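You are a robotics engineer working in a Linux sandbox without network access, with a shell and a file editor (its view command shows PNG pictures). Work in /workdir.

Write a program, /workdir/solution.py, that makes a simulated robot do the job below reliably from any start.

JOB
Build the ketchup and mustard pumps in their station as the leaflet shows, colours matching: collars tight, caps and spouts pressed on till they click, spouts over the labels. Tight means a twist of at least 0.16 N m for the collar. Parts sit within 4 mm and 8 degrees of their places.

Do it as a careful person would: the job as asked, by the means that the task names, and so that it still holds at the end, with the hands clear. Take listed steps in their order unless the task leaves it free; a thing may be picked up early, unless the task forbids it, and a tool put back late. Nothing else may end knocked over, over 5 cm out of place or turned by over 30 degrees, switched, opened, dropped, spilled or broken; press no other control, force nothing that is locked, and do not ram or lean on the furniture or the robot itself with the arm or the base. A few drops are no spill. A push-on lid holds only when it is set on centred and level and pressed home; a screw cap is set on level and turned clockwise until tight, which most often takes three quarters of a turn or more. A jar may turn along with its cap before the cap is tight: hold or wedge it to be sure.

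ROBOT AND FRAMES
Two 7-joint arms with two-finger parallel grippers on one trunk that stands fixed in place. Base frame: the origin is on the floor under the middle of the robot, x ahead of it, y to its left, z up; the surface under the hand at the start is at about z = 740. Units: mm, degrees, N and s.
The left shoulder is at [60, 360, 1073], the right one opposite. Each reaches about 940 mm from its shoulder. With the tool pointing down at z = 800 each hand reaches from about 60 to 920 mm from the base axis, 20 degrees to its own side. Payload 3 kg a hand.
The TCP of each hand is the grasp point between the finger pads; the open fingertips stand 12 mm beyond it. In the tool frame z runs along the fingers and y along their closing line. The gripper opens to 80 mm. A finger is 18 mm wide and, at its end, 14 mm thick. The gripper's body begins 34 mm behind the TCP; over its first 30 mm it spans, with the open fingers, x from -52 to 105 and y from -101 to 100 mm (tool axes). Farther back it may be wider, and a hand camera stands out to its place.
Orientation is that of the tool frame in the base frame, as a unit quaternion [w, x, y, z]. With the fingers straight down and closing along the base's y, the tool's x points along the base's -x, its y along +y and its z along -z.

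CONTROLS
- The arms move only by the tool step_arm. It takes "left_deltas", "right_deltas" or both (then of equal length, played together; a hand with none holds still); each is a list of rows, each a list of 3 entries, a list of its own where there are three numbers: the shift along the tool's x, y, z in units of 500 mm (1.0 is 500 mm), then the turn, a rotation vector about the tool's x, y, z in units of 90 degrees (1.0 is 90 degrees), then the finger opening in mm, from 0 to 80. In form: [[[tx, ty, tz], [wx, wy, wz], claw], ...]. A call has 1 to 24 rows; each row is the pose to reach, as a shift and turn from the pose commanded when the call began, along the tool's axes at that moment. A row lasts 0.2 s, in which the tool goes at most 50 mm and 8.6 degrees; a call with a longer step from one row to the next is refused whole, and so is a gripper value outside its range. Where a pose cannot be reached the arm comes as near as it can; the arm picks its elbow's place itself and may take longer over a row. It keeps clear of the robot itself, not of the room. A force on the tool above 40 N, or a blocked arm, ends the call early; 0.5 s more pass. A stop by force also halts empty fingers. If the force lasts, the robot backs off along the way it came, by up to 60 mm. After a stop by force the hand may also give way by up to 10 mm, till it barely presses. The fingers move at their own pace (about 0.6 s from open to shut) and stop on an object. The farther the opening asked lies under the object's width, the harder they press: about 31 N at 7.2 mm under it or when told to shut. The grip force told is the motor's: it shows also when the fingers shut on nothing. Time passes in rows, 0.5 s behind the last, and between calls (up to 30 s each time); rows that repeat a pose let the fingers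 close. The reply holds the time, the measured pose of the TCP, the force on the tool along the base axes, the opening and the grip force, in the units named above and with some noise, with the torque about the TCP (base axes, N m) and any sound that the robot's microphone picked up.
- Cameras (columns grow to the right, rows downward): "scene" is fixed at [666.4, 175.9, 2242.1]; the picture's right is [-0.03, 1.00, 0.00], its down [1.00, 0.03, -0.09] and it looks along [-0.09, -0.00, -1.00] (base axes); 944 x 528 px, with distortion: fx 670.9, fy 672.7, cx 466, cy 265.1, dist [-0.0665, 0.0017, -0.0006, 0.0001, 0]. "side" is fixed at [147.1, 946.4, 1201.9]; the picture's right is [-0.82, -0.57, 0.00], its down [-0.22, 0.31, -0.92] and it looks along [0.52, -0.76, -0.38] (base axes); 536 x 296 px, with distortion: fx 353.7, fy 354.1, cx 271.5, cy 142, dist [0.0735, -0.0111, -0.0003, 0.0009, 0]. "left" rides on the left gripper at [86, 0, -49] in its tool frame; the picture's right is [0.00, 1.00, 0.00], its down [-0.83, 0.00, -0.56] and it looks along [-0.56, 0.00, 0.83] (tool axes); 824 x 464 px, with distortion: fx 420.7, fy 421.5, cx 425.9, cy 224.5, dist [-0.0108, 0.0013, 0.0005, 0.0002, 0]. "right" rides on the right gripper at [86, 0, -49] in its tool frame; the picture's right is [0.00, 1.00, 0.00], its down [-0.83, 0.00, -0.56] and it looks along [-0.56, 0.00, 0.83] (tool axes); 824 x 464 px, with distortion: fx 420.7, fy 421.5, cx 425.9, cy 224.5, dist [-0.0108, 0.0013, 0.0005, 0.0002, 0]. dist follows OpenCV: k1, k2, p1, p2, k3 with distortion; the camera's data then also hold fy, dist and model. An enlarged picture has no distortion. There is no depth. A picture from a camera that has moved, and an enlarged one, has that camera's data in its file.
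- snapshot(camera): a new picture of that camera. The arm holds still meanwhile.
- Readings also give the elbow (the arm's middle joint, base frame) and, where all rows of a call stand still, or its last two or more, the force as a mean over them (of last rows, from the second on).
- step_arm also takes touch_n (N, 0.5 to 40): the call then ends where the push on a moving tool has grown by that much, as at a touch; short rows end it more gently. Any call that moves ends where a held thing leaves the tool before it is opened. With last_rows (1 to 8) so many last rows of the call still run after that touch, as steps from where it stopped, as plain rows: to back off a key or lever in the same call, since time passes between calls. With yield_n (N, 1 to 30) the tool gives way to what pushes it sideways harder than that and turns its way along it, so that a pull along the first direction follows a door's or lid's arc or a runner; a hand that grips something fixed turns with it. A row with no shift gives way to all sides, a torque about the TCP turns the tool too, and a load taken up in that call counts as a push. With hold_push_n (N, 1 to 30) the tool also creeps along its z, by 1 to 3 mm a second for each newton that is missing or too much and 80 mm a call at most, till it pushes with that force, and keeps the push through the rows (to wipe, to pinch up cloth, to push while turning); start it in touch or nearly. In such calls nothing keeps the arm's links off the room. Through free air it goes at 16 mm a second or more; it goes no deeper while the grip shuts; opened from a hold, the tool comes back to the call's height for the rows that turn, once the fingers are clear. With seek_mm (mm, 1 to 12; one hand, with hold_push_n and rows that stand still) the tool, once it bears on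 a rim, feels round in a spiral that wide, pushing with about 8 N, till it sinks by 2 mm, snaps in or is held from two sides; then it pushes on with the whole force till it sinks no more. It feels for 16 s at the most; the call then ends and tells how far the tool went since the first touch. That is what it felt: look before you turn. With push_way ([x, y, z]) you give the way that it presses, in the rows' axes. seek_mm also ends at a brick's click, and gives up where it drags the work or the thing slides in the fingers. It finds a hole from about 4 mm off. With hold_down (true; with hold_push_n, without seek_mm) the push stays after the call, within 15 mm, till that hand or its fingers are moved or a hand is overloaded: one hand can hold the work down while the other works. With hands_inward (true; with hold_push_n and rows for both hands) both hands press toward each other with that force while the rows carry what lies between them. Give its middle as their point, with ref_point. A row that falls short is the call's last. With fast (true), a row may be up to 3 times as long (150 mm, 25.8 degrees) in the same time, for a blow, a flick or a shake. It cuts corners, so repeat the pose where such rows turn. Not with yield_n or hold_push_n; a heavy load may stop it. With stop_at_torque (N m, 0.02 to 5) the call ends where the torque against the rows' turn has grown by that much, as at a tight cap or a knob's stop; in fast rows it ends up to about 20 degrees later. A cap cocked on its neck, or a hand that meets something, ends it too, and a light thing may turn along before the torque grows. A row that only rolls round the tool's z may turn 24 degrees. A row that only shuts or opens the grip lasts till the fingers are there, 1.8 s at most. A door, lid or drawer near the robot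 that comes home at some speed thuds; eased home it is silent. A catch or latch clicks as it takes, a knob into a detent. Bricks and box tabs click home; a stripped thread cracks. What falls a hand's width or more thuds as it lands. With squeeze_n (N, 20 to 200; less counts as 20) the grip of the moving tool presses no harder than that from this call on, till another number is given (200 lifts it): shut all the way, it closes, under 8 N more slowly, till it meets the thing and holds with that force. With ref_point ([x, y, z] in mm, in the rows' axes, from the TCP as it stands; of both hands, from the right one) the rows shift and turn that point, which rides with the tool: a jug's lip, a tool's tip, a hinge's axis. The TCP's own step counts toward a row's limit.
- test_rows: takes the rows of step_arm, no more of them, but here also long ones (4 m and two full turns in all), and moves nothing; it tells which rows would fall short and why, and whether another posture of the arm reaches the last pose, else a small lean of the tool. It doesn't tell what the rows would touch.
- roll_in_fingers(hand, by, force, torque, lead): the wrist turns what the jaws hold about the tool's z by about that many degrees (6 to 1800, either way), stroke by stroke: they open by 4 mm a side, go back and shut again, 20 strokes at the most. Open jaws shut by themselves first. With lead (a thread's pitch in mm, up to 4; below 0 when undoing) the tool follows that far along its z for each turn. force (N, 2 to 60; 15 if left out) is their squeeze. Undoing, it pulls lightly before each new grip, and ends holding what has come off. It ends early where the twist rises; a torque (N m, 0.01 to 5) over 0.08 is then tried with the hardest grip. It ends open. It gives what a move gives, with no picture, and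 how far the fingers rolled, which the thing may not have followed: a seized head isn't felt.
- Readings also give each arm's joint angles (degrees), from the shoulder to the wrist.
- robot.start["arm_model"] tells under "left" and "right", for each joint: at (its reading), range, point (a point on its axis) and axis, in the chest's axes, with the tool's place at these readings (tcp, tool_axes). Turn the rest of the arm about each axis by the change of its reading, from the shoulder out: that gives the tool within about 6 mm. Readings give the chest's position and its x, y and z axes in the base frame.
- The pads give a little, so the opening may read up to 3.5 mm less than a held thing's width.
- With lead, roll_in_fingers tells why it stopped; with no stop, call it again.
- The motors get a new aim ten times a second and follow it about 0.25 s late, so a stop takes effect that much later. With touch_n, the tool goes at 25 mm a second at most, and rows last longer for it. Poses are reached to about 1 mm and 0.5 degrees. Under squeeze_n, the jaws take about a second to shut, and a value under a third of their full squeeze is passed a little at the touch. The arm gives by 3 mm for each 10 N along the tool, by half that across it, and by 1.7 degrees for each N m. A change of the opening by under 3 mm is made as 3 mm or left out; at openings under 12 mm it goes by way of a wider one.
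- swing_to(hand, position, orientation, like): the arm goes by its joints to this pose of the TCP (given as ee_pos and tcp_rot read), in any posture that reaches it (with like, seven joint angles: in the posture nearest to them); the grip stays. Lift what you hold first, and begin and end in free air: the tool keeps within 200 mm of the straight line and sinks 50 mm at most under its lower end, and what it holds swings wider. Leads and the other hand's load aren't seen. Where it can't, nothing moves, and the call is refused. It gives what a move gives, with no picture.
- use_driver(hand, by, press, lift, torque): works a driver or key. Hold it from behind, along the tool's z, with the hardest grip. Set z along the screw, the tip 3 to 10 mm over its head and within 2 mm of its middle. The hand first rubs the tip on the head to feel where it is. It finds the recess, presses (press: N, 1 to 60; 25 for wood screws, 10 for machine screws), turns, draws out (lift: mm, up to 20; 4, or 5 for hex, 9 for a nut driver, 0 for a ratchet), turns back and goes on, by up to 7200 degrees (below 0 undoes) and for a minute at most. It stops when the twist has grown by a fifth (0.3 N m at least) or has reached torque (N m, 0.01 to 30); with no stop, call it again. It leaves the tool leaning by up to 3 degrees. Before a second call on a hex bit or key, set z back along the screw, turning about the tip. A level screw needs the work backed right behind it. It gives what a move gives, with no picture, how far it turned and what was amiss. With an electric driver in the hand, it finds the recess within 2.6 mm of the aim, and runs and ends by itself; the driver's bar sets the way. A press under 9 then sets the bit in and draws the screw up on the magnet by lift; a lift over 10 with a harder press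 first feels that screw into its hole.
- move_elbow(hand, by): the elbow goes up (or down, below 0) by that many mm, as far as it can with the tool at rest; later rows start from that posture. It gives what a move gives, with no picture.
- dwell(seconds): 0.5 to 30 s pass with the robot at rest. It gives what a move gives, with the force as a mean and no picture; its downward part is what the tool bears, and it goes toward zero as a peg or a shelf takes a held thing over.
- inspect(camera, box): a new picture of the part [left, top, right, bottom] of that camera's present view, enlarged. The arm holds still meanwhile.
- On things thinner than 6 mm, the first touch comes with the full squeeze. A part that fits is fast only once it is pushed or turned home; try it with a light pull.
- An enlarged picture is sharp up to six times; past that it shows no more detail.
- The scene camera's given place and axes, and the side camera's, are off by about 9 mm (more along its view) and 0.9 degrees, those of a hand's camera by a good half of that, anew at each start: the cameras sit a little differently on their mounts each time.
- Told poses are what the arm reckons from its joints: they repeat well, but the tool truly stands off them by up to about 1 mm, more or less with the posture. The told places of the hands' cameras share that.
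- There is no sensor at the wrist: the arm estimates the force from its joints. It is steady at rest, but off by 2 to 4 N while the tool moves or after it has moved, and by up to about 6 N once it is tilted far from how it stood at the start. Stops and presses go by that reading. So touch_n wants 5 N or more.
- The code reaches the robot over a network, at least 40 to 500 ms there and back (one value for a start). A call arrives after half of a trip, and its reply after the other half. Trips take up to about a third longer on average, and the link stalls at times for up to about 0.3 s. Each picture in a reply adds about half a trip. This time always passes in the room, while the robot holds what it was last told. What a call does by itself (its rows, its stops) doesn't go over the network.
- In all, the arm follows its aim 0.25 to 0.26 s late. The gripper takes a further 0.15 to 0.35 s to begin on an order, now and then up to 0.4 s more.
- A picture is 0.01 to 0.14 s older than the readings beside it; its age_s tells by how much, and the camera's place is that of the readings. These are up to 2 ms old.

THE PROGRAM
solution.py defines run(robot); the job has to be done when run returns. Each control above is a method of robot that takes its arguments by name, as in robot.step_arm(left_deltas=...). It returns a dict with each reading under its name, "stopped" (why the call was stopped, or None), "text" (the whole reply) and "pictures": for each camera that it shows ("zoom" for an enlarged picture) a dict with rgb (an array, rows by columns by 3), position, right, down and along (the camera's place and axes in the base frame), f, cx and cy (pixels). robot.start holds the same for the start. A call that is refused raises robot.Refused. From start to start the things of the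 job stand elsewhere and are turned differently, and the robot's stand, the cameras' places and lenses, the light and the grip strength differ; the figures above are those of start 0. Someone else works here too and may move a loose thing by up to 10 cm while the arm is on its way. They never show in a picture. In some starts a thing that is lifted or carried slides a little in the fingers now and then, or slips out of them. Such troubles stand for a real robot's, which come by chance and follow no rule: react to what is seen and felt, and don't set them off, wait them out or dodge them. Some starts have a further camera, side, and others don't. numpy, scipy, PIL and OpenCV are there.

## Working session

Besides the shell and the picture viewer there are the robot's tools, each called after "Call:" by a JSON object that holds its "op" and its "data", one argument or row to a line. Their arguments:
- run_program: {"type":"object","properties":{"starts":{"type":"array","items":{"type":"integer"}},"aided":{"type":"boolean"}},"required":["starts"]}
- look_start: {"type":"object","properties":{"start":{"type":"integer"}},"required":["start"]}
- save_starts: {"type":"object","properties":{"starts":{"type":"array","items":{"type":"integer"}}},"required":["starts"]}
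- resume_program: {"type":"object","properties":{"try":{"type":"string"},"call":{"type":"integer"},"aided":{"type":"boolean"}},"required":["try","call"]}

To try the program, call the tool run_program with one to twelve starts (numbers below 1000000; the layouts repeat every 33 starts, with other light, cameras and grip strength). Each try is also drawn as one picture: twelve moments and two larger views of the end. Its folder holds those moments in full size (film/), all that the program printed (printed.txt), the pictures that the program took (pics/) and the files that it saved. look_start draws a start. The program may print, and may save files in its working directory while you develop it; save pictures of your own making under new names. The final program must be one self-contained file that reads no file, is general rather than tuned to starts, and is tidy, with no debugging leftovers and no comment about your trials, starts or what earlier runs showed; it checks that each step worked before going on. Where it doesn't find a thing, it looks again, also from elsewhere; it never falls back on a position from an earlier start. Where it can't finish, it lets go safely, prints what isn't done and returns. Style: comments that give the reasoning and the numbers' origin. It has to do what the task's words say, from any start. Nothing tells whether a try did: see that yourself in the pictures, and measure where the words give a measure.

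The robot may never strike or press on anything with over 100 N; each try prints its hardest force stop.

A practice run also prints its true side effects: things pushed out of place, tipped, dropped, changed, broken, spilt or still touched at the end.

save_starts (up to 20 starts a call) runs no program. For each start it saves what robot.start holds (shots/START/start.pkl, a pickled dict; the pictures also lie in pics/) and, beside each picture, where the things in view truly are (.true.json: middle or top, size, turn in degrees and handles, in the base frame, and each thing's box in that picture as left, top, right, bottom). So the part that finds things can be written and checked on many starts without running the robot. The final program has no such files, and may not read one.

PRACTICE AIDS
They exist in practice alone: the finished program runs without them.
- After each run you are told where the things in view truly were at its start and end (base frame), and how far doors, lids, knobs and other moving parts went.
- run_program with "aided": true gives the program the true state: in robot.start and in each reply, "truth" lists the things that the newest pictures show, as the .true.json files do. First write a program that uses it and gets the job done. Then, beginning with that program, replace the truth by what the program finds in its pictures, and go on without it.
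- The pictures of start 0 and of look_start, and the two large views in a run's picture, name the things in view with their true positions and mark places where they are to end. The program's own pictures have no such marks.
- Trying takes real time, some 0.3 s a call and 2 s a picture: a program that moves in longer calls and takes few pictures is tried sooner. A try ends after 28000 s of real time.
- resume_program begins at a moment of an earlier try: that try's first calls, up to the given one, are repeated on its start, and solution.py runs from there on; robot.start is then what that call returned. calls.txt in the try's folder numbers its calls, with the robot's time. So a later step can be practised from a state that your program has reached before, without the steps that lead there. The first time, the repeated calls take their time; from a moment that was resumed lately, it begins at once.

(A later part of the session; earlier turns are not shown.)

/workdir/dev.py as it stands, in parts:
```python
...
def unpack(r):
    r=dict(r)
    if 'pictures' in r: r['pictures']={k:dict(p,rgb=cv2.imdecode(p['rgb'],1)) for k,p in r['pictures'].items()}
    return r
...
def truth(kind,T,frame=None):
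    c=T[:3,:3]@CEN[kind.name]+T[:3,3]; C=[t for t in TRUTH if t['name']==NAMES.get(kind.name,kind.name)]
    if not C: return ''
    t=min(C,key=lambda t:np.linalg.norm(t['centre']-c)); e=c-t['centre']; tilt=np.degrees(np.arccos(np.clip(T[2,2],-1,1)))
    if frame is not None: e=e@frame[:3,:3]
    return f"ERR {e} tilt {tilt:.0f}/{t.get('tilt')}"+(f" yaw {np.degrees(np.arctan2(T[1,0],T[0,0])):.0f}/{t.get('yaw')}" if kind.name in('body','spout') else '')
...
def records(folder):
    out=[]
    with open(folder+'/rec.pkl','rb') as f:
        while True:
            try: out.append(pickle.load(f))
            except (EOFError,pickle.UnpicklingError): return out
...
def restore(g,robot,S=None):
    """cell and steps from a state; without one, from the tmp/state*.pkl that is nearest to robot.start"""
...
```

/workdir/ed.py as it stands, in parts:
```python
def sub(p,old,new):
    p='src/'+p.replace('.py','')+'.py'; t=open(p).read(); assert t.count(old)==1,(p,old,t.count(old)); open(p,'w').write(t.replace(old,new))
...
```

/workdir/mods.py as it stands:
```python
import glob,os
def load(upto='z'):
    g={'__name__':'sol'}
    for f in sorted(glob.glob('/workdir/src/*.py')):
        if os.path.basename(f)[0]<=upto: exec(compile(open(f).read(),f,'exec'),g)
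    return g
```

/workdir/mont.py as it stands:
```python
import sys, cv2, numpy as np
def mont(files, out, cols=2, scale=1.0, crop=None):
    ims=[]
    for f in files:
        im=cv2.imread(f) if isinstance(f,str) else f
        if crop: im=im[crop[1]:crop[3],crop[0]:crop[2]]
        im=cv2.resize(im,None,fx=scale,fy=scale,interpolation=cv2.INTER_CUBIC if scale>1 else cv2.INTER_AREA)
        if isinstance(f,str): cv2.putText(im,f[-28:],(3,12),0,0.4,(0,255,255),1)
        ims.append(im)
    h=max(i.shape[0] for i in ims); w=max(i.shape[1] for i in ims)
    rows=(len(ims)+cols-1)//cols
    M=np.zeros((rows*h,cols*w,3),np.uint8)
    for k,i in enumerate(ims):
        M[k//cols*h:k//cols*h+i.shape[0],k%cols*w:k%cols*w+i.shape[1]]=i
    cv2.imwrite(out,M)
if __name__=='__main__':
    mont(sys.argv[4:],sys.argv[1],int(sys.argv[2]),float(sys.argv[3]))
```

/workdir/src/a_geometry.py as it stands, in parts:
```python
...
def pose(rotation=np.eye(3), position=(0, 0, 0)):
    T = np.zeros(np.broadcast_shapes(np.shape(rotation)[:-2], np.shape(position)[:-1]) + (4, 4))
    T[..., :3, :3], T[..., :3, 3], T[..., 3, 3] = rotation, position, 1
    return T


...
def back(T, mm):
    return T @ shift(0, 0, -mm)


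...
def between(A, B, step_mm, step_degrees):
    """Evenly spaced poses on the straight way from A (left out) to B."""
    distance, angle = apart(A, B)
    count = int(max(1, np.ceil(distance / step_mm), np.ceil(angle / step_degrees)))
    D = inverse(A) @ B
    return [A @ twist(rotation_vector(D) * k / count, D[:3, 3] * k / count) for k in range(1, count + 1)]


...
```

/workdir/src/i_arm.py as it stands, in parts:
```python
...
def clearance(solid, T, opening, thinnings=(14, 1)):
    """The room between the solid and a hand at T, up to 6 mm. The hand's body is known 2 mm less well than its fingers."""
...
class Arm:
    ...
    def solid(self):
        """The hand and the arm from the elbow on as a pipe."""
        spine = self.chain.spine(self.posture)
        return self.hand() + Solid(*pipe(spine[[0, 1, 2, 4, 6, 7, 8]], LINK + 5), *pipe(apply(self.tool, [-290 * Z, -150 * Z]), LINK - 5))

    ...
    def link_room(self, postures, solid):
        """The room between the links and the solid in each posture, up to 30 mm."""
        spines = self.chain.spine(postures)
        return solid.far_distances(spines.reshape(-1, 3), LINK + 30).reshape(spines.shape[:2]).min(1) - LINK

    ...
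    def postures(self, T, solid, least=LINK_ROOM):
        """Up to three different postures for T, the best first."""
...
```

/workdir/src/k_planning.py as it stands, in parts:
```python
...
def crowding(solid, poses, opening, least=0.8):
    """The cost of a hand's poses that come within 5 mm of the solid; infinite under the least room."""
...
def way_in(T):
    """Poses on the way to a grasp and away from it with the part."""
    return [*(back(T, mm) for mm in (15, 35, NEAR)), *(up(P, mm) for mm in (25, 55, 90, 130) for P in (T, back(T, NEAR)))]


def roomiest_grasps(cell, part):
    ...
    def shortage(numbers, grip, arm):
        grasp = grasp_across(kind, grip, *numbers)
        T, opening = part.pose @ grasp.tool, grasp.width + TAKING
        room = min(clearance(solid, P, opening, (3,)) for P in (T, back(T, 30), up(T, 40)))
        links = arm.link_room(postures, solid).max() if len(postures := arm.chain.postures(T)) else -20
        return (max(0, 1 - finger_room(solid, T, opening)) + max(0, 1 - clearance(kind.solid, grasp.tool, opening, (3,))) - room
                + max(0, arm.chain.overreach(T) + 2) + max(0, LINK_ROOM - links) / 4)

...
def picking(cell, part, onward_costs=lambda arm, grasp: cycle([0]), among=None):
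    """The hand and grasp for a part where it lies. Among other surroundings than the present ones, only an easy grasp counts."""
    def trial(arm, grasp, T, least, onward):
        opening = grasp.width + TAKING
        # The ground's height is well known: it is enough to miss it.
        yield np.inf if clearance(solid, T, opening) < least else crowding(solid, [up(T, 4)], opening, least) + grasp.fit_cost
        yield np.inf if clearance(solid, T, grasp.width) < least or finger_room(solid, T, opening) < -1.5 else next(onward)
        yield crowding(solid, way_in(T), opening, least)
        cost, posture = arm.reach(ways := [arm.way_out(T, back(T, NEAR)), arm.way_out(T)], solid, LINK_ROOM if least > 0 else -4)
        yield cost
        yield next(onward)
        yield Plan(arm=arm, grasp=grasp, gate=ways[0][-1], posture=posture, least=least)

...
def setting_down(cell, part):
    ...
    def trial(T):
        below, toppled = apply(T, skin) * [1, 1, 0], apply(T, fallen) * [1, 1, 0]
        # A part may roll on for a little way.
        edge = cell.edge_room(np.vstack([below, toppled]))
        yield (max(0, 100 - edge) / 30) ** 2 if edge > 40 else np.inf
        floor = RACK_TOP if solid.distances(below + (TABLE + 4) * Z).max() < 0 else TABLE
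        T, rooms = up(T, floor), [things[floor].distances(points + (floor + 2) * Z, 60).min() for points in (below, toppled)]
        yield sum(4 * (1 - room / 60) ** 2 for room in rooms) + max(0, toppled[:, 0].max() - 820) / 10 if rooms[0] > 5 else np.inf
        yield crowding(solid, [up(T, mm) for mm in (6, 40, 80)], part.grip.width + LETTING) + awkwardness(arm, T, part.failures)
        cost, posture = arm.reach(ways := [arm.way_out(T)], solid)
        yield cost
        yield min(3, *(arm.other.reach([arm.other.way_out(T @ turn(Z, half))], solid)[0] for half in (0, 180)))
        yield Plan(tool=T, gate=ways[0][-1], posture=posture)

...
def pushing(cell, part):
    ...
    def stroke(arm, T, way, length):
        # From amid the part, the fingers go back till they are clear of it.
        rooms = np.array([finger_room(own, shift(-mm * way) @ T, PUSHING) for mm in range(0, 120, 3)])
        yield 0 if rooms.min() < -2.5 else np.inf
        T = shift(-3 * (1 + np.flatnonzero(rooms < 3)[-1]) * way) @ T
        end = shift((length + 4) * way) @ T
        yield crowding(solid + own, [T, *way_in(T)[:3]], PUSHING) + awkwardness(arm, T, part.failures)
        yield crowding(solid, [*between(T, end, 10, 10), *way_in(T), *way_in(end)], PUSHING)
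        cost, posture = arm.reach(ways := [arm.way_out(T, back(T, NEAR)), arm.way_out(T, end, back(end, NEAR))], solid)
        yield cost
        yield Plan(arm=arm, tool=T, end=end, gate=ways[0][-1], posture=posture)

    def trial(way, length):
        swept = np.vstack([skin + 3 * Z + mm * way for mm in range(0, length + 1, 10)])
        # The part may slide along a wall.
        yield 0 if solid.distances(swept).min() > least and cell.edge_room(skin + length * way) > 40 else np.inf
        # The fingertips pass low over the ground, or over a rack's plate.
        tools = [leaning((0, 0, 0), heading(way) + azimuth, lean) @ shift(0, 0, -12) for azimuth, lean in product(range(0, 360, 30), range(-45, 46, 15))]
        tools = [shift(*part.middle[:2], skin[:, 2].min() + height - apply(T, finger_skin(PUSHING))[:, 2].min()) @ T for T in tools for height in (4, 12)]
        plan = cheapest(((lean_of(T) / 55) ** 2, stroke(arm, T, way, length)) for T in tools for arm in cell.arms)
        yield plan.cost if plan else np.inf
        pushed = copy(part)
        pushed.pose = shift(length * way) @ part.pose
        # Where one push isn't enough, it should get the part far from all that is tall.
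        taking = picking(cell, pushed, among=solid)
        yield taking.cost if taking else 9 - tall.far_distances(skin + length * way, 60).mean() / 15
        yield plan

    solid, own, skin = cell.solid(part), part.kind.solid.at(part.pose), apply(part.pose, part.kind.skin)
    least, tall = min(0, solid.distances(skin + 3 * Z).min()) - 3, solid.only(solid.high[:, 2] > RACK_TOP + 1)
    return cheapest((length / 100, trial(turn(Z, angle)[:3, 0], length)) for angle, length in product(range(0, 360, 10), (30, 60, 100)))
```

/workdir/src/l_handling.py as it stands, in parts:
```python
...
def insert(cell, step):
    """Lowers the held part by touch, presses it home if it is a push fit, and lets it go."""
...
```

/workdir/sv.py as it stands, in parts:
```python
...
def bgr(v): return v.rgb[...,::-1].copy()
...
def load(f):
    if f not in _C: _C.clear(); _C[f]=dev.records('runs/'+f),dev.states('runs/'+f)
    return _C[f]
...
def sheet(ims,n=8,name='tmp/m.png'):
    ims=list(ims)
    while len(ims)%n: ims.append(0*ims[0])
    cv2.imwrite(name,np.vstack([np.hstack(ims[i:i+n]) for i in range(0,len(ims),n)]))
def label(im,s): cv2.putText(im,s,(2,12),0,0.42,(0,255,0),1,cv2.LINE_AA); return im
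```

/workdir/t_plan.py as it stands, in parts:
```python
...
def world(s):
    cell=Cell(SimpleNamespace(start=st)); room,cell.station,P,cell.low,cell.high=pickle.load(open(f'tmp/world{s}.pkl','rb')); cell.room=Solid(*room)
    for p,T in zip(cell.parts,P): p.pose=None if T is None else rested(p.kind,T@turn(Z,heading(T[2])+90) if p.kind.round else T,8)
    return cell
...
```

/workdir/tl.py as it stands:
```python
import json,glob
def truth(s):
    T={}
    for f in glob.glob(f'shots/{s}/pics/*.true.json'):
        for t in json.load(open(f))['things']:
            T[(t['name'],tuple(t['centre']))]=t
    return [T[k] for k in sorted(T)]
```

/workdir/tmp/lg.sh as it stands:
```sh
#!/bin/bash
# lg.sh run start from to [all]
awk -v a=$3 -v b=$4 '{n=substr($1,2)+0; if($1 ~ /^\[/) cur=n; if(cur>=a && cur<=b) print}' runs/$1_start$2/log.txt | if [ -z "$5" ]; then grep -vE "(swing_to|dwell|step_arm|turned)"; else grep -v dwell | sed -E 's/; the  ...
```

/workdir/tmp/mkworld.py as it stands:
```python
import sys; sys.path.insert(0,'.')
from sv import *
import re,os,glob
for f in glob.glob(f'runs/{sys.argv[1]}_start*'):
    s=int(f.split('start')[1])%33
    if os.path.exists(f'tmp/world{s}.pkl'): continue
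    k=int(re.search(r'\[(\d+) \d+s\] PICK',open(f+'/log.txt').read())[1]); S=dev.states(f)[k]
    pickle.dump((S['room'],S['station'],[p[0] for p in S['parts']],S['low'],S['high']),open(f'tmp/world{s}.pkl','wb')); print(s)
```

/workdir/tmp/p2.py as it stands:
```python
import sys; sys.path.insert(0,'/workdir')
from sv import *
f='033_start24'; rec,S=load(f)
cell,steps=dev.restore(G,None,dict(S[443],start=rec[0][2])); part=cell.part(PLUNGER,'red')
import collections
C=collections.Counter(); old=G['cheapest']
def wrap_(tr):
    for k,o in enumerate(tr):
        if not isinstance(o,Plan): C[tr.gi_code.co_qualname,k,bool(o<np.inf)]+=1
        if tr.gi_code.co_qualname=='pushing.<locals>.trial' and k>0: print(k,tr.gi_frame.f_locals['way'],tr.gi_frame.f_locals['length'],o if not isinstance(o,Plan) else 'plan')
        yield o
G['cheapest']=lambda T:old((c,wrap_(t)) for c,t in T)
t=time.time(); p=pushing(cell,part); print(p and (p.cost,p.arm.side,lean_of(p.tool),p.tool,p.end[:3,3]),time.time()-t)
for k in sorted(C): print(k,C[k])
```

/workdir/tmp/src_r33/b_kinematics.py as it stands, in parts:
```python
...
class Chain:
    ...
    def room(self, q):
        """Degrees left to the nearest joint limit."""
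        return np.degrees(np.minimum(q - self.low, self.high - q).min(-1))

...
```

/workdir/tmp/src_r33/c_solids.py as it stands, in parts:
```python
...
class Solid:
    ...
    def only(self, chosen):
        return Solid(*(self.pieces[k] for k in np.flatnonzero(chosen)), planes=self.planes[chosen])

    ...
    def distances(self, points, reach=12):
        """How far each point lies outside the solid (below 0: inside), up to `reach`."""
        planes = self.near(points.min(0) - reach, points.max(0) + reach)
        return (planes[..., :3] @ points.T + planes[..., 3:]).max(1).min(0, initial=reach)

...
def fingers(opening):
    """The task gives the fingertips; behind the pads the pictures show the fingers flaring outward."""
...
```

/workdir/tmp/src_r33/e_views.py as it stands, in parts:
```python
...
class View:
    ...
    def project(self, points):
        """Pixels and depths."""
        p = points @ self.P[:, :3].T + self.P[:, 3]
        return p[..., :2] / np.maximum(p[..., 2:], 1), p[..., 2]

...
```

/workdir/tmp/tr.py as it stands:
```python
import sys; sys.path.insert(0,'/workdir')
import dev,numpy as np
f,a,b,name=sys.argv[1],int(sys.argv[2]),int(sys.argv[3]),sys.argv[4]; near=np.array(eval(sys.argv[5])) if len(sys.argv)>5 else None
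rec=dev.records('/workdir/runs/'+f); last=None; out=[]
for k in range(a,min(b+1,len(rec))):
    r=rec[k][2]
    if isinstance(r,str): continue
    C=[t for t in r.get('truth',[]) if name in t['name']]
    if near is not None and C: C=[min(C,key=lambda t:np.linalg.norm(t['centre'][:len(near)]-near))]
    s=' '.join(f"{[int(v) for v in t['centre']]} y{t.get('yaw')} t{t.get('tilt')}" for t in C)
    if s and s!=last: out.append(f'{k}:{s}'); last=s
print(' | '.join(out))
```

```bash
cd /workdir; W=175 bash tmp/lg.sh 034 24 0 200 all | grep -v swing_to | head -90; W=175 bash tmp/lg.sh 035 31 0 200; python tmp/tr.py 034_start24 0 139 plunger 660,310;  python tmp/tr.py 034_start24 0 139 "plunger cap" 608,448; python tmp/tr.py 034_start24 0 139 "spout" 837,373
```

```text
[0 0s] PUSH red plunger left cost 8.6 lean 30 [717.5 319.5 766.9] [653.5 319.5 766.9]
[2 1036s] left [717.3 347.1 815. ] F [ 0.2 -0.5  1.6] M [19.  0.  6.] gap 2.4 
[3 1039s] left [716.5 319.9 766.3] F [0.5 0.8 2.6] M [  8.   8. -12.] gap 2.4 
[4 1042s] left [654.  319.  767.1] F [0.4 0.2 1.5] M [ 14.  -4. -19.] gap 2.4 
[5 1044s] left [653.7 346.4 814.6] F [-0.3 -0.5  0.7] M [14. -8. -9.] gap 2.4 
[5 1044s] PRINT red pump's plunger: the red plunger had to be pushed out of a corner
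[6 1046s] left [ 653.6  346.1 1040.8] F [ 0.1 -1.2  0.6] M [ 20. -13.  -8.] gap 2.4 
[24 1071s] found red plunger [739.5 343.7 759.4] [85.9 49.5 12.6] 0.86 ERR [-0.3  0.3  0.2] tilt 83/82
[24 1071s] PICK red plunger left cost 17.8 lean 7 rel 77 [ 0.4 -6.5 17.3] 23.5 -3.5
[26 1106s] left [760.5 351.6 823.6] F [0.1 0.  2.1] M [  2. -10. -11.] gap 32.4 
[28 1107s] confirm red plunger [739.6 343.6 758. ] 0.84 moved [-0.1  0.2  0.2] ERR [-0.2 -0.2  0.3] tilt 81/82
[29 1110s] left [756.5 349.3 785.8] F [ 0.  -3.8  2.3] M [ 44.  -3. -19.] gap 32.4 STOP 2 (left hand): touch
[30 1112s] left [757.  350.3 786.4] F [ 0.  -3.7  6.1] M [66. 21.  3.] gap 32.4 STOP 1 (left hand): touch
[30 1112s] PRINT red pump's plunger: the left hand got no hold of the red plunger
[31 1113s] left [764.9 349.9 865.7] F [ 0.2 -0.5  0.4] M [ 13.  -4. -17.] gap 32.4 
[32 1115s] left [ 737.9  351.2 1040.4] F [-0.7 -0.6  0.4] M [  4. -10.  -5.] gap 32.4 
[51 1148s] found red plunger [740.3 343.2 759. ] [84.6 51.6 13.5] 0.85 ERR [ 0.  -0.5  0. ] tilt 82/82
[51 1148s] PICK red plunger left cost 14.9 lean 11 rel 92 [ 0.6 -6.7 69.3] 10 -3.5
[54 1188s] left [792.4 368.3 830.7] F [-0.1 -0.8  0.9] M [  3.  -2. -13.] gap 19.3 
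[56 1190s] confirm red plunger [740.1 343.6 759.3] 0.81 moved [-0.1  0.5  0.2] ERR [0.1 0.  0. ] tilt 83/82
[57 1193s] left [796.9 375.7 795.7] F [ 1.  -0.4  1.6] M [-2.  7. -9.] gap 19.3 STOP 2 (left hand): touch
[58 1194s] left [796.4 375.5 795.2] F [ 0.6 -1.5  1. ] M [-1.  2. -5.] gap 19.3 STOP 1 (left hand): touch
[58 1194s] PRINT red pump's plunger: the left hand got no hold of the red plunger
[59 1196s] left [787.7 361.4 873.5] F [1.4 0.2 0.7] M [  1.  -8. -19.] gap 19.3 
[60 1197s] left [ 780.3  362.5 1039.7] F [-1.  -0.2 -0.1] M [-11.  -5. -17.] gap 19.3 
[79 1226s] found red plunger [740.2 343.2 758.7] [84.6 51.6 13.5] 0.86 ERR [-0.1 -0.4 -0.2] tilt 82/82
[79 1226s] PUSH red plunger left cost 10.6 lean 0 [781.8 342.4 771.1] [775.9 375.9 771.1]
[82 1268s] left [783.  343.5 826.9] F [ 0.9 -0.2  1.2] M [  6.  -6. -15.] gap 2.7 
[83 1270s] left [781.2 342.8 769.9] F [ 1.2 -1.4  1.4] M [ 23.  11. -22.] gap 2.7 
[84 1273s] left [776.5 374.3 771.4] F [ 2.6 -5.   1.1] M [ 19.  -3. -17.] gap 3.0 
[85 1274s] left [775.4 375.8 826.3] F [ 0.5 -0.6  1.1] M [  2.   1. -14.] gap 2.7 
[85 1274s] PRINT red pump's plunger: the red plunger had to be pushed out of a corner
[86 1276s] left [ 758.   375.5 1039.5] F [ 0.4 -0.3  0.2] M [  5.  -9. -21.] gap 2.7 
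[105 1307s] found red plunger [734.8 374.9 759.2] [81.4 56.5 13.3] 0.85 ERR [0.3 0.1 0.2] tilt 82/82
[105 1307s] PICK red plunger left cost 16.1 lean 9 rel 91 [ 0.2 -7.  12.5] 23.5 -3.5
[107 1346s] left [738.8 375.4 822.3] F [ 0.3 -0.6  1.1] M [  7.   4. -17.] gap 32.7 
[109 1348s] confirm red plunger [735.1 374.7 758.4] 0.81 moved [-0.   0.2  0.2] ERR [0.3 0.3 0.1] tilt 82/82
[110 1351s] left [745.1 381.  768.7] F [3.5 0.3 4.2] M [  5.  11. -11.] gap 32.7 
[111 1353s] left [743.9 381.7 767.4] F [ 1.7 -0.8  1.9] M [18.  9.  1.] gap 22.3 
[111 1353s] HANDOVER red plunger rel 30 [-0.9 -0.5 53.2]
[112 1367s] left [ 743.5  381.2 1040.3] F [0.3 0.7 1.5] M [-18.   6. -16.] gap 22.3 
[119 1381s] right [ 608.3  -70.1 1099.9] F [-2.4  0.2 -0.4] M [ -3. -55. -15.] gap 19.1 
[123 1384s] held red plunger 0.77 change [-1.8  0.7  0.2] [ 0.  -1.7  1.7] before ERR [ 0.5 -1.  -0.2] tilt 34/35 after ERR [-1.2 -0.5 -0.1] tilt 36/35
[124 1388s] right [ 624.   -26.7 1068.1] F [-2.7 -1.7  1.2] M [-10. -45. -15.] gap 19.1 
[125 1389s] right [ 624.2  -26.9 1067.8] F [-3.9 -2.5  0.5] M [  2. -51. -20.] gap 9.2 
[126 1391s] left [ 620.5    0.6 1039.7] F [ 0.5 -1.3  0.9] M [ 22. -10.   6.] gap 30.4 
[127 1392s] left [ 580.5  103.4 1108.8] F [ 0.8 -2.3  1.1] M [18.  4. -4.] gap 30.4 
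[130 1401s] right [698.8 223.  965.7] F [-1.5  0.9  2.9] M [-10.  -9.  -8.] gap 9.2 
[132 1403s] pump red [699.3 227.7 839.5] 0.78 moved [-1.2 -0.4 -0.1] 0.0 ERR [-0.7 -0.3 -0. ] tilt 0/0 yaw -88/-88.0
[132 1403s] carried red plunger ERR [-0.1  0.6  0.7] tilt 0/2
[133 1405s] right [716.6 228.6 920.1] F [-0.8  1.9  1.6] M [ -6.  -2. -10.] gap 9.2 
[134 1408s] right [717.5 228.7 883.8] F [-2.9  0.2  2.1] M [ -4. -41.  12.] gap 9.2 STOP 2 (right hand): touch
[135 1409s] right [716.7 229.  883.9] F [-1.2  1.8  1.6] M [-11. -24.   0.] gap 9.2 STOP 1 (right hand): touch
[135 1409s] excess -0.6
[136 1411s] right [716.8 229.  883.9] F [-1.7  2.3  2. ] M [ -7. -16. -10.] gap 17.2 
[137 1413s] right [690.9 220.5 931. ] F [-0.7  2.6  0.4] M [-14.  -7. -11.] gap 17.2 
[139 1414s] PLACED red plunger   ERR [ 0.3  0.4 -0. ] tilt 0/0
[139 1414s] real 1078 s, cpu 586 s, rss 154 MB
[0 0s] HANDOVER red body rel 105 [  0.  17. -38.]
[9 382s] held red body 0.67 change [0.8 0.2 1.4] [ 0.5 -1.1 -0.6] before ERR [ 1.9  0.9 -2.2] tilt 61/60 yaw 120/121.0 after ERR [ 2.5  0.6 -0.2] tilt 61/60 yaw 121/121.0
[14 392s] HANDOVER red body rel 0 [ 0.  17.  15.5]
[21 409s] held red body 0.85 change [ 2.   0.3 -0.5] [-0.2  1.2  0.2] before ERR [-2.4  0.4  0.1] tilt 52/52 yaw 161/160.0 after ERR [-0.6  0.5  0.2] tilt 51/52 yaw 160/160.0
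[30 426s] spin 0.85 [0.3 0.5 0.2] ERR [-0.6 -0.2 -1.2] tilt 0/1 yaw -98/-98.0
[30 426s] carried red body ERR [ 0.5 -0.5  1.2] tilt 0/1 yaw -98/-98.0
[33 433s] excess -1.2
[37 436s] PLACED red body   ERR [ 0.7 -0.2  0.5] tilt 0/0 yaw -99/-99.0
[39 438s] pump red [659.1 175.7 839.7] 0.86 moved [-0.6 -0.1 -0.3] 0.1 ERR [ 0.1 -0.3  0.2] tilt 0/0 yaw -99/-99.0
[39 438s] real 145 s, cpu 24 s, rss 139 MB
0:[772, 362, 764] y49.0 t82 | 29:[772, 362, 764] y89.0 t82 | 30:[772, 363, 764] y87.0 t82 | 84:[768, 392, 764] y91.0 t82 | 85:[765, 396, 764] y-25.0 t82 | 111:[764, 396, 764] y-14.0 t83 | 112:[764, 395, 1037] y-14.0 t83 | 116:[591, 180, 777] y0.0 t0 | 129:[649, 172, 1025] y-111.0 t2 | 130:[699, 223, 951] y-112.0 t2 | 131:[698, 222, 951] y-112.0 t2 | 133:[716, 228, 905] y-111.0 t2 | 134:[717, 228, 869] y-111.0 t2 | 135:[717, 228, 869] y-112.0 t1 | 136:[716, 228, 869] y-112.0 t0
0:[608, 447, 759] y-152.0 t0 | 30:[608, 448, 759] y-152.0 t0 | 84:[598, 464, 759] y-147.0 t0
0:[837, 373, 757] y20.0 t117 | 30:[837, 374, 757] y20.0 t116 | 84:[840, 405, 754] y24.0 t113
```

```bash
cd /workdir && cat > tmp/r1.py <<'E'
import sys; sys.path.insert(0,'/workdir')
from sv import *
f='034_start24'; rec,S=load(f); st=dev.records('runs/033_start24')[0][2]; ims=[]
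for k in 28,56,109,104:
    while rec[k][0]!='snapshot': k-=1
    cell,steps=dev.restore(G,None,dict(S[k-1],start=st)); side=rec[k][1]['camera']; a=next(a for a in cell.arms if a.side==side)
    v=View(dev.unpack(rec[k][2])['pictures'][side],a,fingers(a.gap).at(a.tool)); im=bgr(v)
    for p in cell.room.pieces[1:9]:
        for ring in p:
            px,d=v.project(ring)
            if d.min()>5: cv2.polylines(im,[(px*8).astype(np.int32)],True,(0,255,0),1,cv2.LINE_AA,3)
    ims.append(label(im,str(k)))
sheet(ims,2)
E
python tmp/r1.py
```

```text
(no output)
```

View /workdir/tmp/m.png

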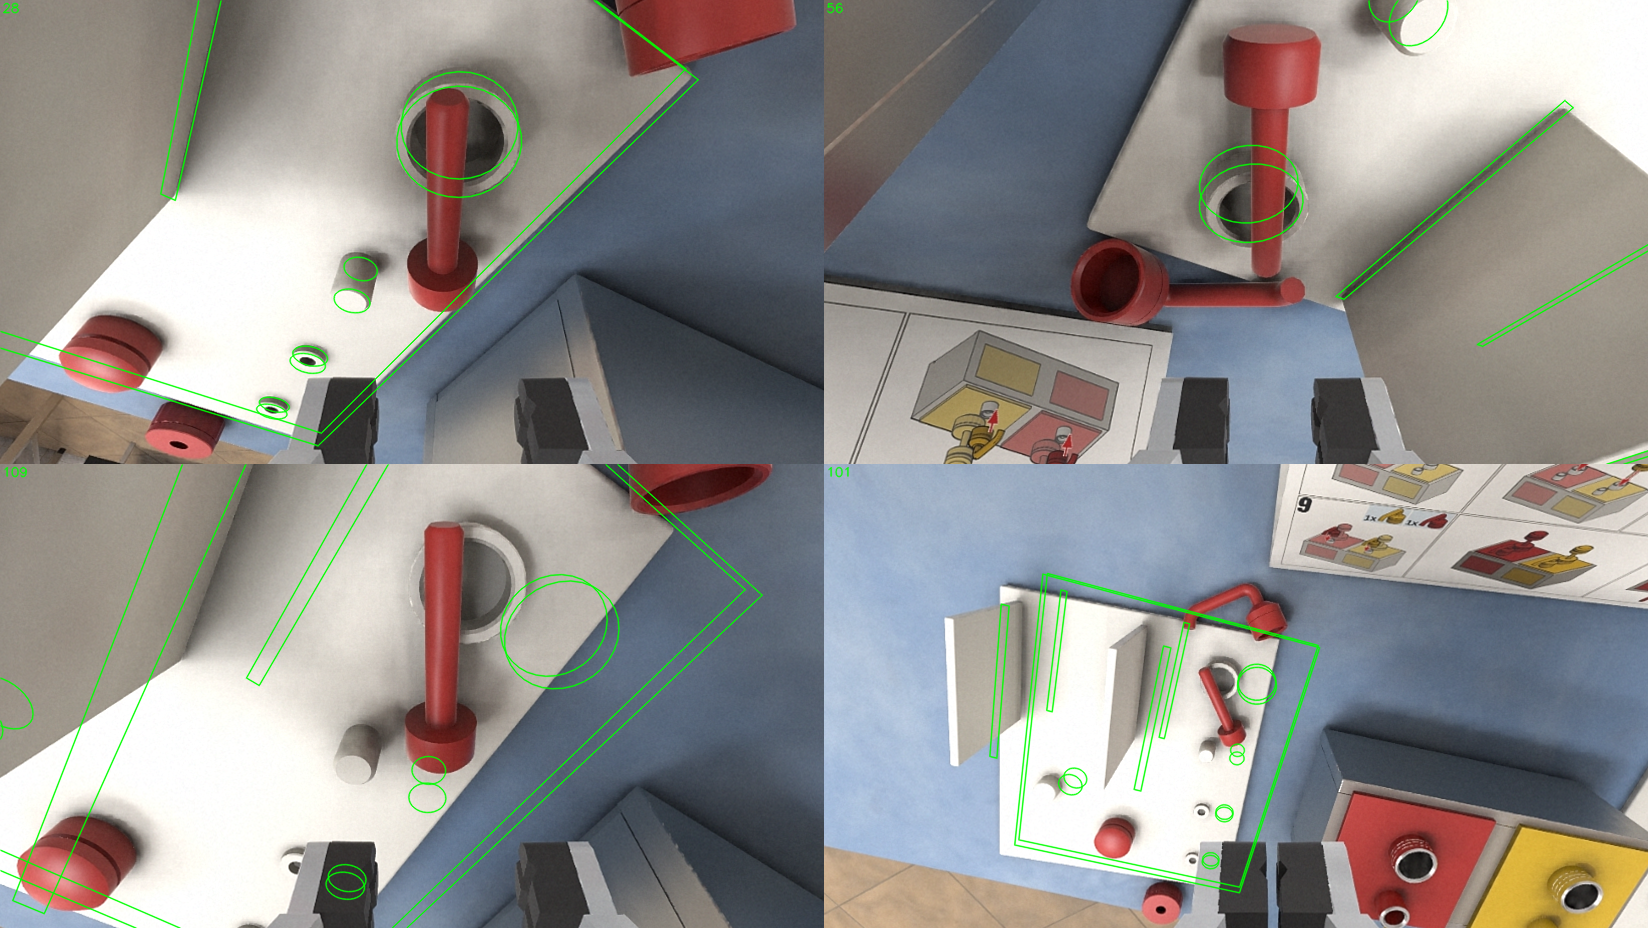

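```bash
cd /workdir && grep -h "PRINT" runs/03[0-3]_start*/log.txt | sed -E 's/^\[.*PRINT //; s/^[a-z]+ pump.s [a-z ]+: //; s/(red|yellow|left|right) //g' | sort | uniq -c | sort -rn; grep "isn't where" runs/03[0-3]_start*/log.txt | cut -c1-140; cat > tmp/mv.py <<'E'
import sys; sys.path.insert(0,'/workdir')
import dev,numpy as np,glob,tl
for f in sorted(glob.glob('runs/03[0-3]_start*')):
    s=int(f.split('start')[1]); T0=tl.truth(s%33); rec=dev.records(f); seen=set(); out=[]
    touched=[]
    for k,(n,kw,r) in enumerate(rec):
        if isinstance(r,str): continue
        for h in 'left','right':
            if h+'_ee_pos' in r and r[h+'_ee_pos'][2]<960: touched.append(r[h+'_ee_pos'][:2])
        for t in r.get('truth',[]):
            c=np.array(t['centre']); d=min([np.linalg.norm(c-x['centre']) for x in T0 if x['name']==t['name']] or [0])
            if d>12 and c[2]<900 and (not touched or np.linalg.norm(np.array(touched)-c[:2],axis=1).min()>70) and (t['name'],*(c//15)) not in seen:
                seen.add((t['name'],*(c//15))); out.append(f"{k}:{t['name']}{c.astype(int)}d{d:.0f}")
    print(f[5:],*out[:6])
E
python tmp/mv.py
```

```text
     27 Both pumps are built.
     19 no hand gets at the steel ball
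     17 the steel ball is nowhere to be seen
     10 the steel spring isn't where it was
     10 the steel ball doesn't show in its place
      9 the spout has to be taken anew
      9 the spout didn't click
      9 the fingers got no hold of the collar
      8 no hand gets at the steel spring
      7 the hand got no hold of the steel ball
      6 the steel spring is nowhere to be seen
      6 the hand got no hold of the steel spring
      5 the steel ball isn't where it was
      5 the body is nowhere to be seen
      4 the spout lies otherwise than it seemed from afar
      4 the hand got no hold of the plunger
      4 the collar doesn't run down its thread
      4 the cap slipped out of the hand
      4 the body has to be taken anew
      4 the arm met something
      4 no hand gets at the cap
      4 no hand gets at the body
      3 the steel spring slipped out of the hand
      3 the body slipped out of the hand
      2 the steel spring didn't go in
      2 the steel ball has to be taken anew
      2 the robot refused a move: row 1 steps farther than a row can; nothing moved
      2 the plunger is nowhere to be seen
      2 the hand got no hold of the spout
      2 the hand got no hold of the cap
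      2 the cap is nowhere to be seen
      2 the cap has to be taken anew
      2 the cap didn't go in
      2 the body didn't go in
      2 the arm fell short
      2 Not done: pump's spring, pump's plunger, pump's plunger, pump's collar, pump's collar, pump's cap, pump's cap, pump's outlet ball, pump's outlet ball, pump's spout, pump's spout
      2 Not done: pump's outlet ball, pump's spout, pump's spout
      1 the steel spring has to be taken anew
      1 the pump isn't where it was
      1 the plunger slipped out of the hand
      1 the plunger isn't where it was
      1 the collar slipped out of the hand
      1 the cap isn't where it was
      1 the body isn't where it was
      1 Not done: pump's spout, pump's spout
      1 Not done: pump's collar, pump's collar, pump's cap, pump's cap, pump's outlet ball, pump's outlet ball, pump's spout, pump's spout
      1 Not done: pump's body, pump's barrel ball, pump's barrel ball, pump's spring, pump's spring, pump's plunger, pump's plunger, pump's collar, pump's collar, pump's cap, pump's cap, pump's outlet ball, pump's outlet ball, pump's spout, pump's spout
runs/030_start12/log.txt:[167 303s] PRINT red pump's barrel ball: the steel ball isn't where it was
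runs/030_start12/log.txt:[262 454s] PRINT yellow pump's spring: the yellow pump isn't where it was
runs/030_start12/log.txt:[495 1054s] PRINT yellow pump's cap: the yellow cap isn't where it was
runs/030_start14/log.txt:[119 197s] PRINT red pump's body: the steel spring isn't where it was
runs/030_start14/log.txt:[307 626s] PRINT yellow pump's spring: the steel spring isn't where it was
runs/030_start2/log.txt:[212 382s] PRINT yellow pump's spring: the steel spring isn't where it was
runs/030_start23/log.txt:[102 173s] PRINT yellow pump's body: the yellow body isn't where it was
runs/030_start23/log.txt:[171 284s] PRINT yellow pump's barrel ball: the steel ball isn't where it was
runs/030_start23/log.txt:[196 323s] PRINT yellow pump's barrel ball: the steel ball isn't where it was
runs/030_start23/log.txt:[258 431s] PRINT yellow pump's spring: the steel spring isn't where it was
runs/030_start3/log.txt:[181 362s] PRINT yellow pump's spring: the steel spring isn't where it was
runs/030_start3/log.txt:[199 398s] PRINT yellow pump's spring: the steel spring isn't where it was
runs/030_start3/log.txt:[639 1273s] PRINT yellow pump's spring: the steel spring isn't where it was
runs/030_start5/log.txt:[235 361s] PRINT yellow pump's plunger: the yellow plunger isn't where it was
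runs/030_start7/log.txt:[85 141s] PRINT red pump's body: the steel spring isn't where it was
runs/030_start7/log.txt:[214 347s] PRINT yellow pump's spring: the steel spring isn't where it was
runs/030_start7/log.txt:[233 381s] PRINT yellow pump's spring: the steel spring isn't where it was
runs/030_start7/log.txt:[820 1576s] PRINT yellow pump's outlet ball: the steel ball isn't where it was
runs/030_start8/log.txt:[117 208s] PRINT red pump's body: the steel ball isn't where it was
030_start0
030_start12 494:plunger cap[ 490 -531  751]d79
030_start14 236:spring[910 108 753]d73 237:spring[883  79 751]d92
030_start2 217:spout[ 570 -328  760]d818
030_start23 3:spout[ 608 -478  755]d809
030_start3
030_start5
030_start7 121:spout[ 598 -302  760]d444
030_start8 226:pump body[ 869 -334  785]d172 227:pump body[ 873 -325  783]d168
030_start9
031_start1 98:spout[ 527 -398  752]d849
031_start11
031_start13
031_start15 105:spout[ 520 -123  761]d623 139:pump body[706 -18 815]d259
031_start18
031_start23 3:spout[ 608 -478  755]d809
031_start4
031_start7 137:spout[ 598 -302  760]d444
031_start8
031_start9
032_start19
032_start20 28:valve ball[808 -68 747]d50
032_start21 256:collar[ 457 -203  806]d149 257:collar[  62 -876   22]d1039 258:collar[ 151 -796    9]d968
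032_start22
032_start24
032_start25
032_start26 14:valve ball[550 187 755]d278
032_start27 100:spout[496   9 752]d394
032_start28
032_start29
033_start15 112:spout[ 520 -123  761]d623
033_start2 498:spout[ 570 -328  760]d818
033_start20 28:valve ball[808 -68 747]d50
033_start24
033_start28
033_start29
033_start30
033_start31 4:spout[ 549 -252  760]d826 170:spout[ 550 -256  760]d830 203:pump body[241 280 101]d926 204:pump body[373 492  51]d860
033_start32 108:spout[ 481 -118  751]d693
033_start4
```

```bash
cd /workdir && python - <<'E'
from ed import *
sub('k_planning.py','''        yield np.inf if clearance(solid, T, opening) < least else crowding(solid, [up(T, 4)], opening, least) + grasp.fit_cost''','''        yield np.inf if clearance(solid, T, opening) < least else crowding(solid, [up(T, 4)], opening, least) + grasp.fit_cost''')
sub('k_planning.py','''        yield crowding(solid, way_in(T), opening, least)
''','''        yield crowding(solid, [back(T, 6), *way_in(T)], opening, max(least, -2))
''')
sub('k_planning.py','''        yield crowding(solid, [*between(T, end, 10, 10), *way_in(T), *way_in(end)], PUSHING)
''','''        # A rack slides at less force than the hand can feel: the fingers keep well clear.
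        yield crowding(solid, [*between(T, end, 10, 10), *way_in(T), *way_in(end)], PUSHING, 2.5)
''')
sub('k_planning.py','''        swept = np.vstack([skin + 3 * Z + mm * way for mm in range(0, length + 1, 10)])
        # The part may slide along a wall.
        yield 0 if solid.distances(swept).min() > least and''','''        swept = np.vstack([skin + 3 * Z + mm * way for mm in range(10, length + 1, 5)])
        # The part may slide along a wall.
        yield 0 if solid.distances(swept).min() > -2 and''')
sub('k_planning.py','''    least, tall = min(0, solid.distances(skin + 3 * Z).min()) - 3, solid.only(solid.high[:, 2] > RACK_TOP + 1)
''','''    tall = solid.only(solid.high[:, 2] > RACK_TOP + 1)
''')
sub('k_planning.py','for height in (4, 12)]','for height in (4, 8, 13)]')
sub('k_planning.py','''        room = min(clearance(solid, P, opening, (3,)) for P in (T, back(T, 30), up(T, 40)))''','''        room = min(clearance(solid, P, opening, (3,)) + spare for P, spare in ((T, 1.5), (back(T, 15), 0), (back(T, 35), 0), (up(T, 40), 0)))''')
E
python tmp/mkworld.py 033 2>&1 | tail -3; (timeout 560 python t_plan.py 24 20 > tmp/o1.txt 2>&1 & timeout 560 python t_plan.py 29 31 > tmp/o2.txt 2>&1; wait); cat tmp/o1.txt tmp/o2.txt
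```

```text
30
32
31
29 steel ball [ 839.6 -183.3  747. ] inf 1.6 | steel ball [842.4 -28.5 747. ] inf inf | steel ball [ 811.5 -125.2  747. ] inf inf | [-50.   0.   0.] 6.2 red collar yellow cap | hem ['red collar', 'yellow cap', 'steel ball', 'steel ball', 'steel ball'] t110 | CLEAR red collar first r>down[ 632. -394.]c5.8 | CLEAR yellow cap first r>down[ 632. -604.]c5.8 | CLEAR steel ball aside r>down[602. 206.]c4.2 | CLEAR steel ball aside r>down[602.  86.]c4.5 | CLEAR steel ball aside r>down[572. 236.]c4.9
31 steel ball [ 759.5 -219.3  755. ] inf inf | hem ['steel ball'] t44 | bod l11>down[792. 614.]c9.5 l4>down[732. 644.]c7.6 l19>45 c1.6 t58 | CLEAR steel ball before red pump's barrel ball r!>down[522. 104.]c1.6
```

```bash
cd /workdir && python - <<'E'
from ed import *
sub('k_planning.py','yield (max(0, 100 - edge) / 30) ** 2 if edge > 40 else np.inf','yield (max(0, 80 - edge) / 25) ** 2 if edge > 35 else np.inf')
E
cat > tmp/p4.py <<'E'
import sys; sys.path.insert(0,'/workdir')
from t_plan import *
import cProfile,pstats
cell=world(24); part=[p for p in cell.parts if p.kind is BALL and p.pose is not None and p.pose[0,3]>860][0]
for b in cell.parts:
    if b.kind is SPOUT and b.shade=='yellow': b.place=None
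cProfile.run('p=picking(cell,part)','tmp/prof'); print(p and p.cost); pstats.Stats('tmp/prof').sort_stats('cumtime').print_stats(16)
E
python tmp/p4.py | cut -c1-140 | grep -v "^$"; cat src/b_kinematics.py
```

```text
None
Sat Dec 26 08:23:37 2026    tmp/prof
         4634251 function calls (4621909 primitive calls) in 27.557 seconds
   Ordered by: cumulative time
   List reduced from 458 to 16 due to restriction <16>
   ncalls  tottime  percall  cumtime  percall filename:lineno(function)
      6/1    0.000    0.000   27.557   27.557 {built-in method builtins.exec}
        1    0.000    0.000   27.557   27.557 <string>:1(<module>)
        1    0.000    0.000   27.557   27.557 /workdir/src/k_planning.py:117(picking)
  483/436    0.001    0.000   26.849    0.062 {built-in method builtins.next}
        1    0.001    0.001   26.834   26.834 /workdir/src/k_planning.py:98(roomiest_grasps)
     3060    0.189    0.000   25.875    0.008 /workdir/src/k_planning.py:100(shortage)
    15785    0.244    0.000   11.887    0.001 /workdir/src/i_arm.py:33(clearance)
    35093    5.994    0.000   11.045    0.000 /workdir/src/c_solids.py:88(distances)
19297/7057    0.053    0.000   10.291    0.001 {built-in method builtins.min}
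    15300    0.050    0.000   10.255    0.001 /workdir/src/k_planning.py:103(<genexpr>)
     3060    1.740    0.001    9.077    0.003 /workdir/src/b_kinematics.py:71(postures)
# ----------------------------------------------------------------------------------------------
# Arm kinematics, from the model that the robot gives. Joint angles are radians here.
# ----------------------------------------------------------------------------------------------

# The forearm's middle line, from the wrist along the fifth and the sixth joint's axis: it bends aside round the wrist.
FOREARM = np.array([(-384, 0), (-290, 0), (-200, 25), (-130, 65), (-65, 70), (0, 70), (0, 0)])


def swept_angle(axis, a, b):
    """The turn about the axis that brings a towards b."""
    return np.arctan2(np.cross(a, b) @ axis, np.sum(a * b, -1) - (a @ axis) * (b @ axis))


def turns_for(axis, vector, onto, value):
    """Both turns of the vector about the axis after which its part along `onto` has that value."""
    fixed = (vector @ axis) * (axis @ onto)
    a, b = vector @ onto - fixed, np.cross(axis, vector) @ onto
    with np.errstate(invalid="ignore", divide="ignore"):
        spread = np.arccos((value - fixed) / np.hypot(a, b))
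    return np.arctan2(b, a) + np.stack([spread, -spread])


def rotated(R, v):
    return (R @ v[..., None])[..., 0]


class Chain:
    def __init__(self, start, side):
        model = start["arm_model"][side]
        chest = pose(np.array(start["chest axes"]).T, start["chest position"])
        self.zero = np.radians(model["at"])
        self.low, self.high = np.radians(model["range"]).T
        self.points = apply(chest, model["point"])
        self.axes = unit(np.array(model["axis"]) @ chest[:3, :3].T)
        self.tool = chest @ pose(Rotation.from_matrix(np.array(model["tool_axes"]).T).as_matrix(), model["tcp"])
        self.wrist = apply(inverse(self.tool), self.points[4])
        self.length = np.linalg.norm(np.diff(self.points[[0, 3, 4]], axis=0), axis=1).sum()
        # The arms are each other's mirror images, which reverses their axes.
        self.handedness = np.sign((self.points[4] - self.points[3]) @ self.axes[4])

    def forward(self, q):
        """Tool pose, and each joint's point and axis, for one posture or an array of them."""
        T, points, axes = pose(position=np.zeros(q.shape[:-1] + (3,))), [], []
        for i, (point, axis) in enumerate(zip(self.points, self.axes)):
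            points.append(T[..., :3, :3] @ point + T[..., :3, 3])
            axes.append(T[..., :3, :3] @ axis)
            R = spin(axis, q[..., i] - self.zero[i])
            T = T @ pose(R, point - R @ point)
        return T @ self.tool, np.stack(points, -2), np.stack(axes, -2)

    def drift(self, q, offsets):
        """The motion from the told to the true tool pose, if the joints' zeros are off by these milliradians."""
        return self.forward(q + offsets / 1000)[0] @ inverse(self.forward(q)[0])

    def spine(self, q):
        """Points inside the links, from the elbow to the last joint's housing, for one posture or an array of them."""
        T, points, axes = self.forward(q)
        forearm = points[..., 4:5, :] + self.handedness * FOREARM @ axes[..., 4:6, :]
        return np.concatenate([points[..., 3:4, :], forearm, (T[..., :3, 3] + self.wrist[2] * T[..., :3, 2])[..., None, :]], -2)

    def overreach(self, T):
        """By how much the arm is too short for a pose, or for each of an array of them."""
        shoulder = inverse(T)[..., :3, :] @ np.r_[self.points[0], 1]
        beside = np.linalg.norm(shoulder[..., :2], axis=-1) - np.linalg.norm(self.wrist[:2])
        return np.hypot(beside, shoulder[..., 2] - self.wrist[2]) - (self.length - 3)

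    def room(self, q):
        """Degrees left to the nearest joint limit."""
        return np.degrees(np.minimum(q - self.low, self.high - q).min(-1))

    def postures(self, T):
        """Postures that reach T.

        With the last joint chosen the rest is closed form: the shoulder-to-wrist distance gives the
        elbow, the shoulder's place as seen from the hand gives the wrist, and what is left of the
        rotation gives the three shoulder joints.
        """
        axes, shoulder, elbow, wrist, flange = self.axes, *self.points[[0, 3, 4, 6]]
        motion = T @ inverse(self.tool)
        t7 = np.arange(self.low[6], self.high[6], np.radians(3)) - self.zero[6]
        seen = spin(axes[6], t7) @ (apply(inverse(motion), shoulder) - flange) + flange - wrist
        fore, upper = wrist - elbow, shoulder - elbow
        t4 = turns_for(axes[3], fore, upper, (fore @ fore + upper @ upper - np.sum(seen ** 2, -1)) / 2)
        t4 = np.fmax(*np.radians(wrap(np.degrees(t4 + self.zero[3])))) - self.zero[3]
        unbent = spin(axes[3], -t4) @ upper - fore
        t6 = turns_for(axes[5], seen, axes[4], unbent @ axes[4])
        t5 = swept_angle(axes[4], rotated(spin(axes[5], t6), seen), unbent)
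        outer = spin(axes[3], t4) @ spin(axes[4], t5) @ spin(axes[5], t6) @ spin(axes[6], t7)
        inner = motion[:3, :3] @ np.swapaxes(outer, -1, -2)
        t2 = turns_for(axes[1], axes[2], axes[0], inner @ axes[2] @ axes[0])
        t1 = swept_angle(axes[0], spin(axes[1], t2) @ axes[2], inner @ axes[2])
        t3 = swept_angle(axes[2], axes[1], rotated(spin(axes[1], -t2) @ spin(axes[0], -t1), inner @ axes[1]))
        q = np.stack(np.broadcast_arrays(t1, t2, t3, t4, t5, t6, t7), -1).reshape(-1, 7) + self.zero
        q = q[np.isfinite(q).all(1)]
        q = (q - self.low) % (2 * np.pi) + self.low
        # Keep to the family of postures with the upper arm ahead of the trunk and the wrist unflipped:
        # between these the joints have short ways.
        return q[(self.room(q) > 4) & (np.abs(q[:, [0, 2, 4]]) < np.radians([115, 115, 135])).all(1)]

    def strain(self, q):
        """Grows with a swung-out elbow, a twisted forearm, a stretched arm and joints near their ends. It grows with
        a straight wrist, too: there the arm is soft, and may flip into postures from which it finds no way out."""
        degrees = np.degrees(q)
        near_end = np.maximum(0, 1 - np.degrees(np.minimum(q - self.low, self.high - q)) / 25)
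        stretched, straight = np.maximum(0, 1 - (degrees[..., 3] - 27) / 30), np.clip(1 - degrees[..., 5] / 35, 0, 1)
        return np.sum((degrees[..., [0, 2, 4]] / [110, 110, 130]) ** 2, -1) + 3 * np.sum(near_end ** 2, -1) + 2 * stretched ** 2 + 6 * straight ** 2

    def follow(self, q, way):
        """The postures on straight lines through these poses; none if the joints can't go there with room to spare."""
        postures = []
        for T in (T for A, B in pairwise(way) for T in between(A, B, 60, 20)):
            for _ in range(12):
                F, points, axes = self.forward(q)
                # 300 mm weigh as much as one radian.
                error = np.r_[(T[:3, 3] - F[:3, 3]) / 300, rotation_vector(T @ inverse(F))]
                if np.linalg.norm(error) < 1e-3:
                    break
                J = np.vstack([np.cross(axes, F[:3, 3] - points).T / 300, axes.T])
                q = q + J.T @ np.linalg.solve(J @ J.T + 1e-3 * np.eye(6), error)
            # At 27 degrees the elbow is stretched out.
            if np.linalg.norm(error) > 2e-3 or self.room(q) < 4 or q[3] < np.radians(32):
                return []
            postures.append(q)
        return postures
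```

```bash
cd /workdir && python - <<'E'
from ed import *
sub('k_planning.py','''        yield crowding(solid, [back(T, 6), *way_in(T)], opening, max(least, -2))
''','''        yield crowding(solid, way_in(T), opening, least)
''')
sub('k_planning.py','''        room = min(clearance(solid, P, opening, (3,)) + spare for P, spare in ((T, 1.5), (back(T, 15), 0), (back(T, 35), 0), (up(T, 40), 0)))''','''        room = min(clearance(solid, P, opening, (3,)) for P in (T, back(T, 30), up(T, 40)))''')
sub('k_planning.py','''        links = arm.link_room(postures, solid).max() if len(postures := arm.chain.postures(T)) else -20''','''        links = arm.link_room(postures, solid).max() if room > -10 and len(postures := arm.chain.postures(T)) else -20''')
E
python tmp/p4.py | head -3; timeout 300 python tmp/p2.py | grep -A4 "^(np"; python build.py dev
```

```text
12.31271573601769
Sat Dec 26 08:24:26 2026    tmp/prof

(np.float64(8.411834229329004), 'left', np.float64(29.999999999999993), array([[ -0. ,  -1. ,  -0. , 717.5],
       [ -0.9,   0. ,  -0.5, 319.5],
       [  0.5,   0. ,  -0.9, 767.9],
       [  0. ,   0. ,   0. ,   1. ]]), array([653.5, 319.5, 767.9])) 39.33817720413208
('picking.<locals>.trial', 0, False) 1406
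2386 lines
```

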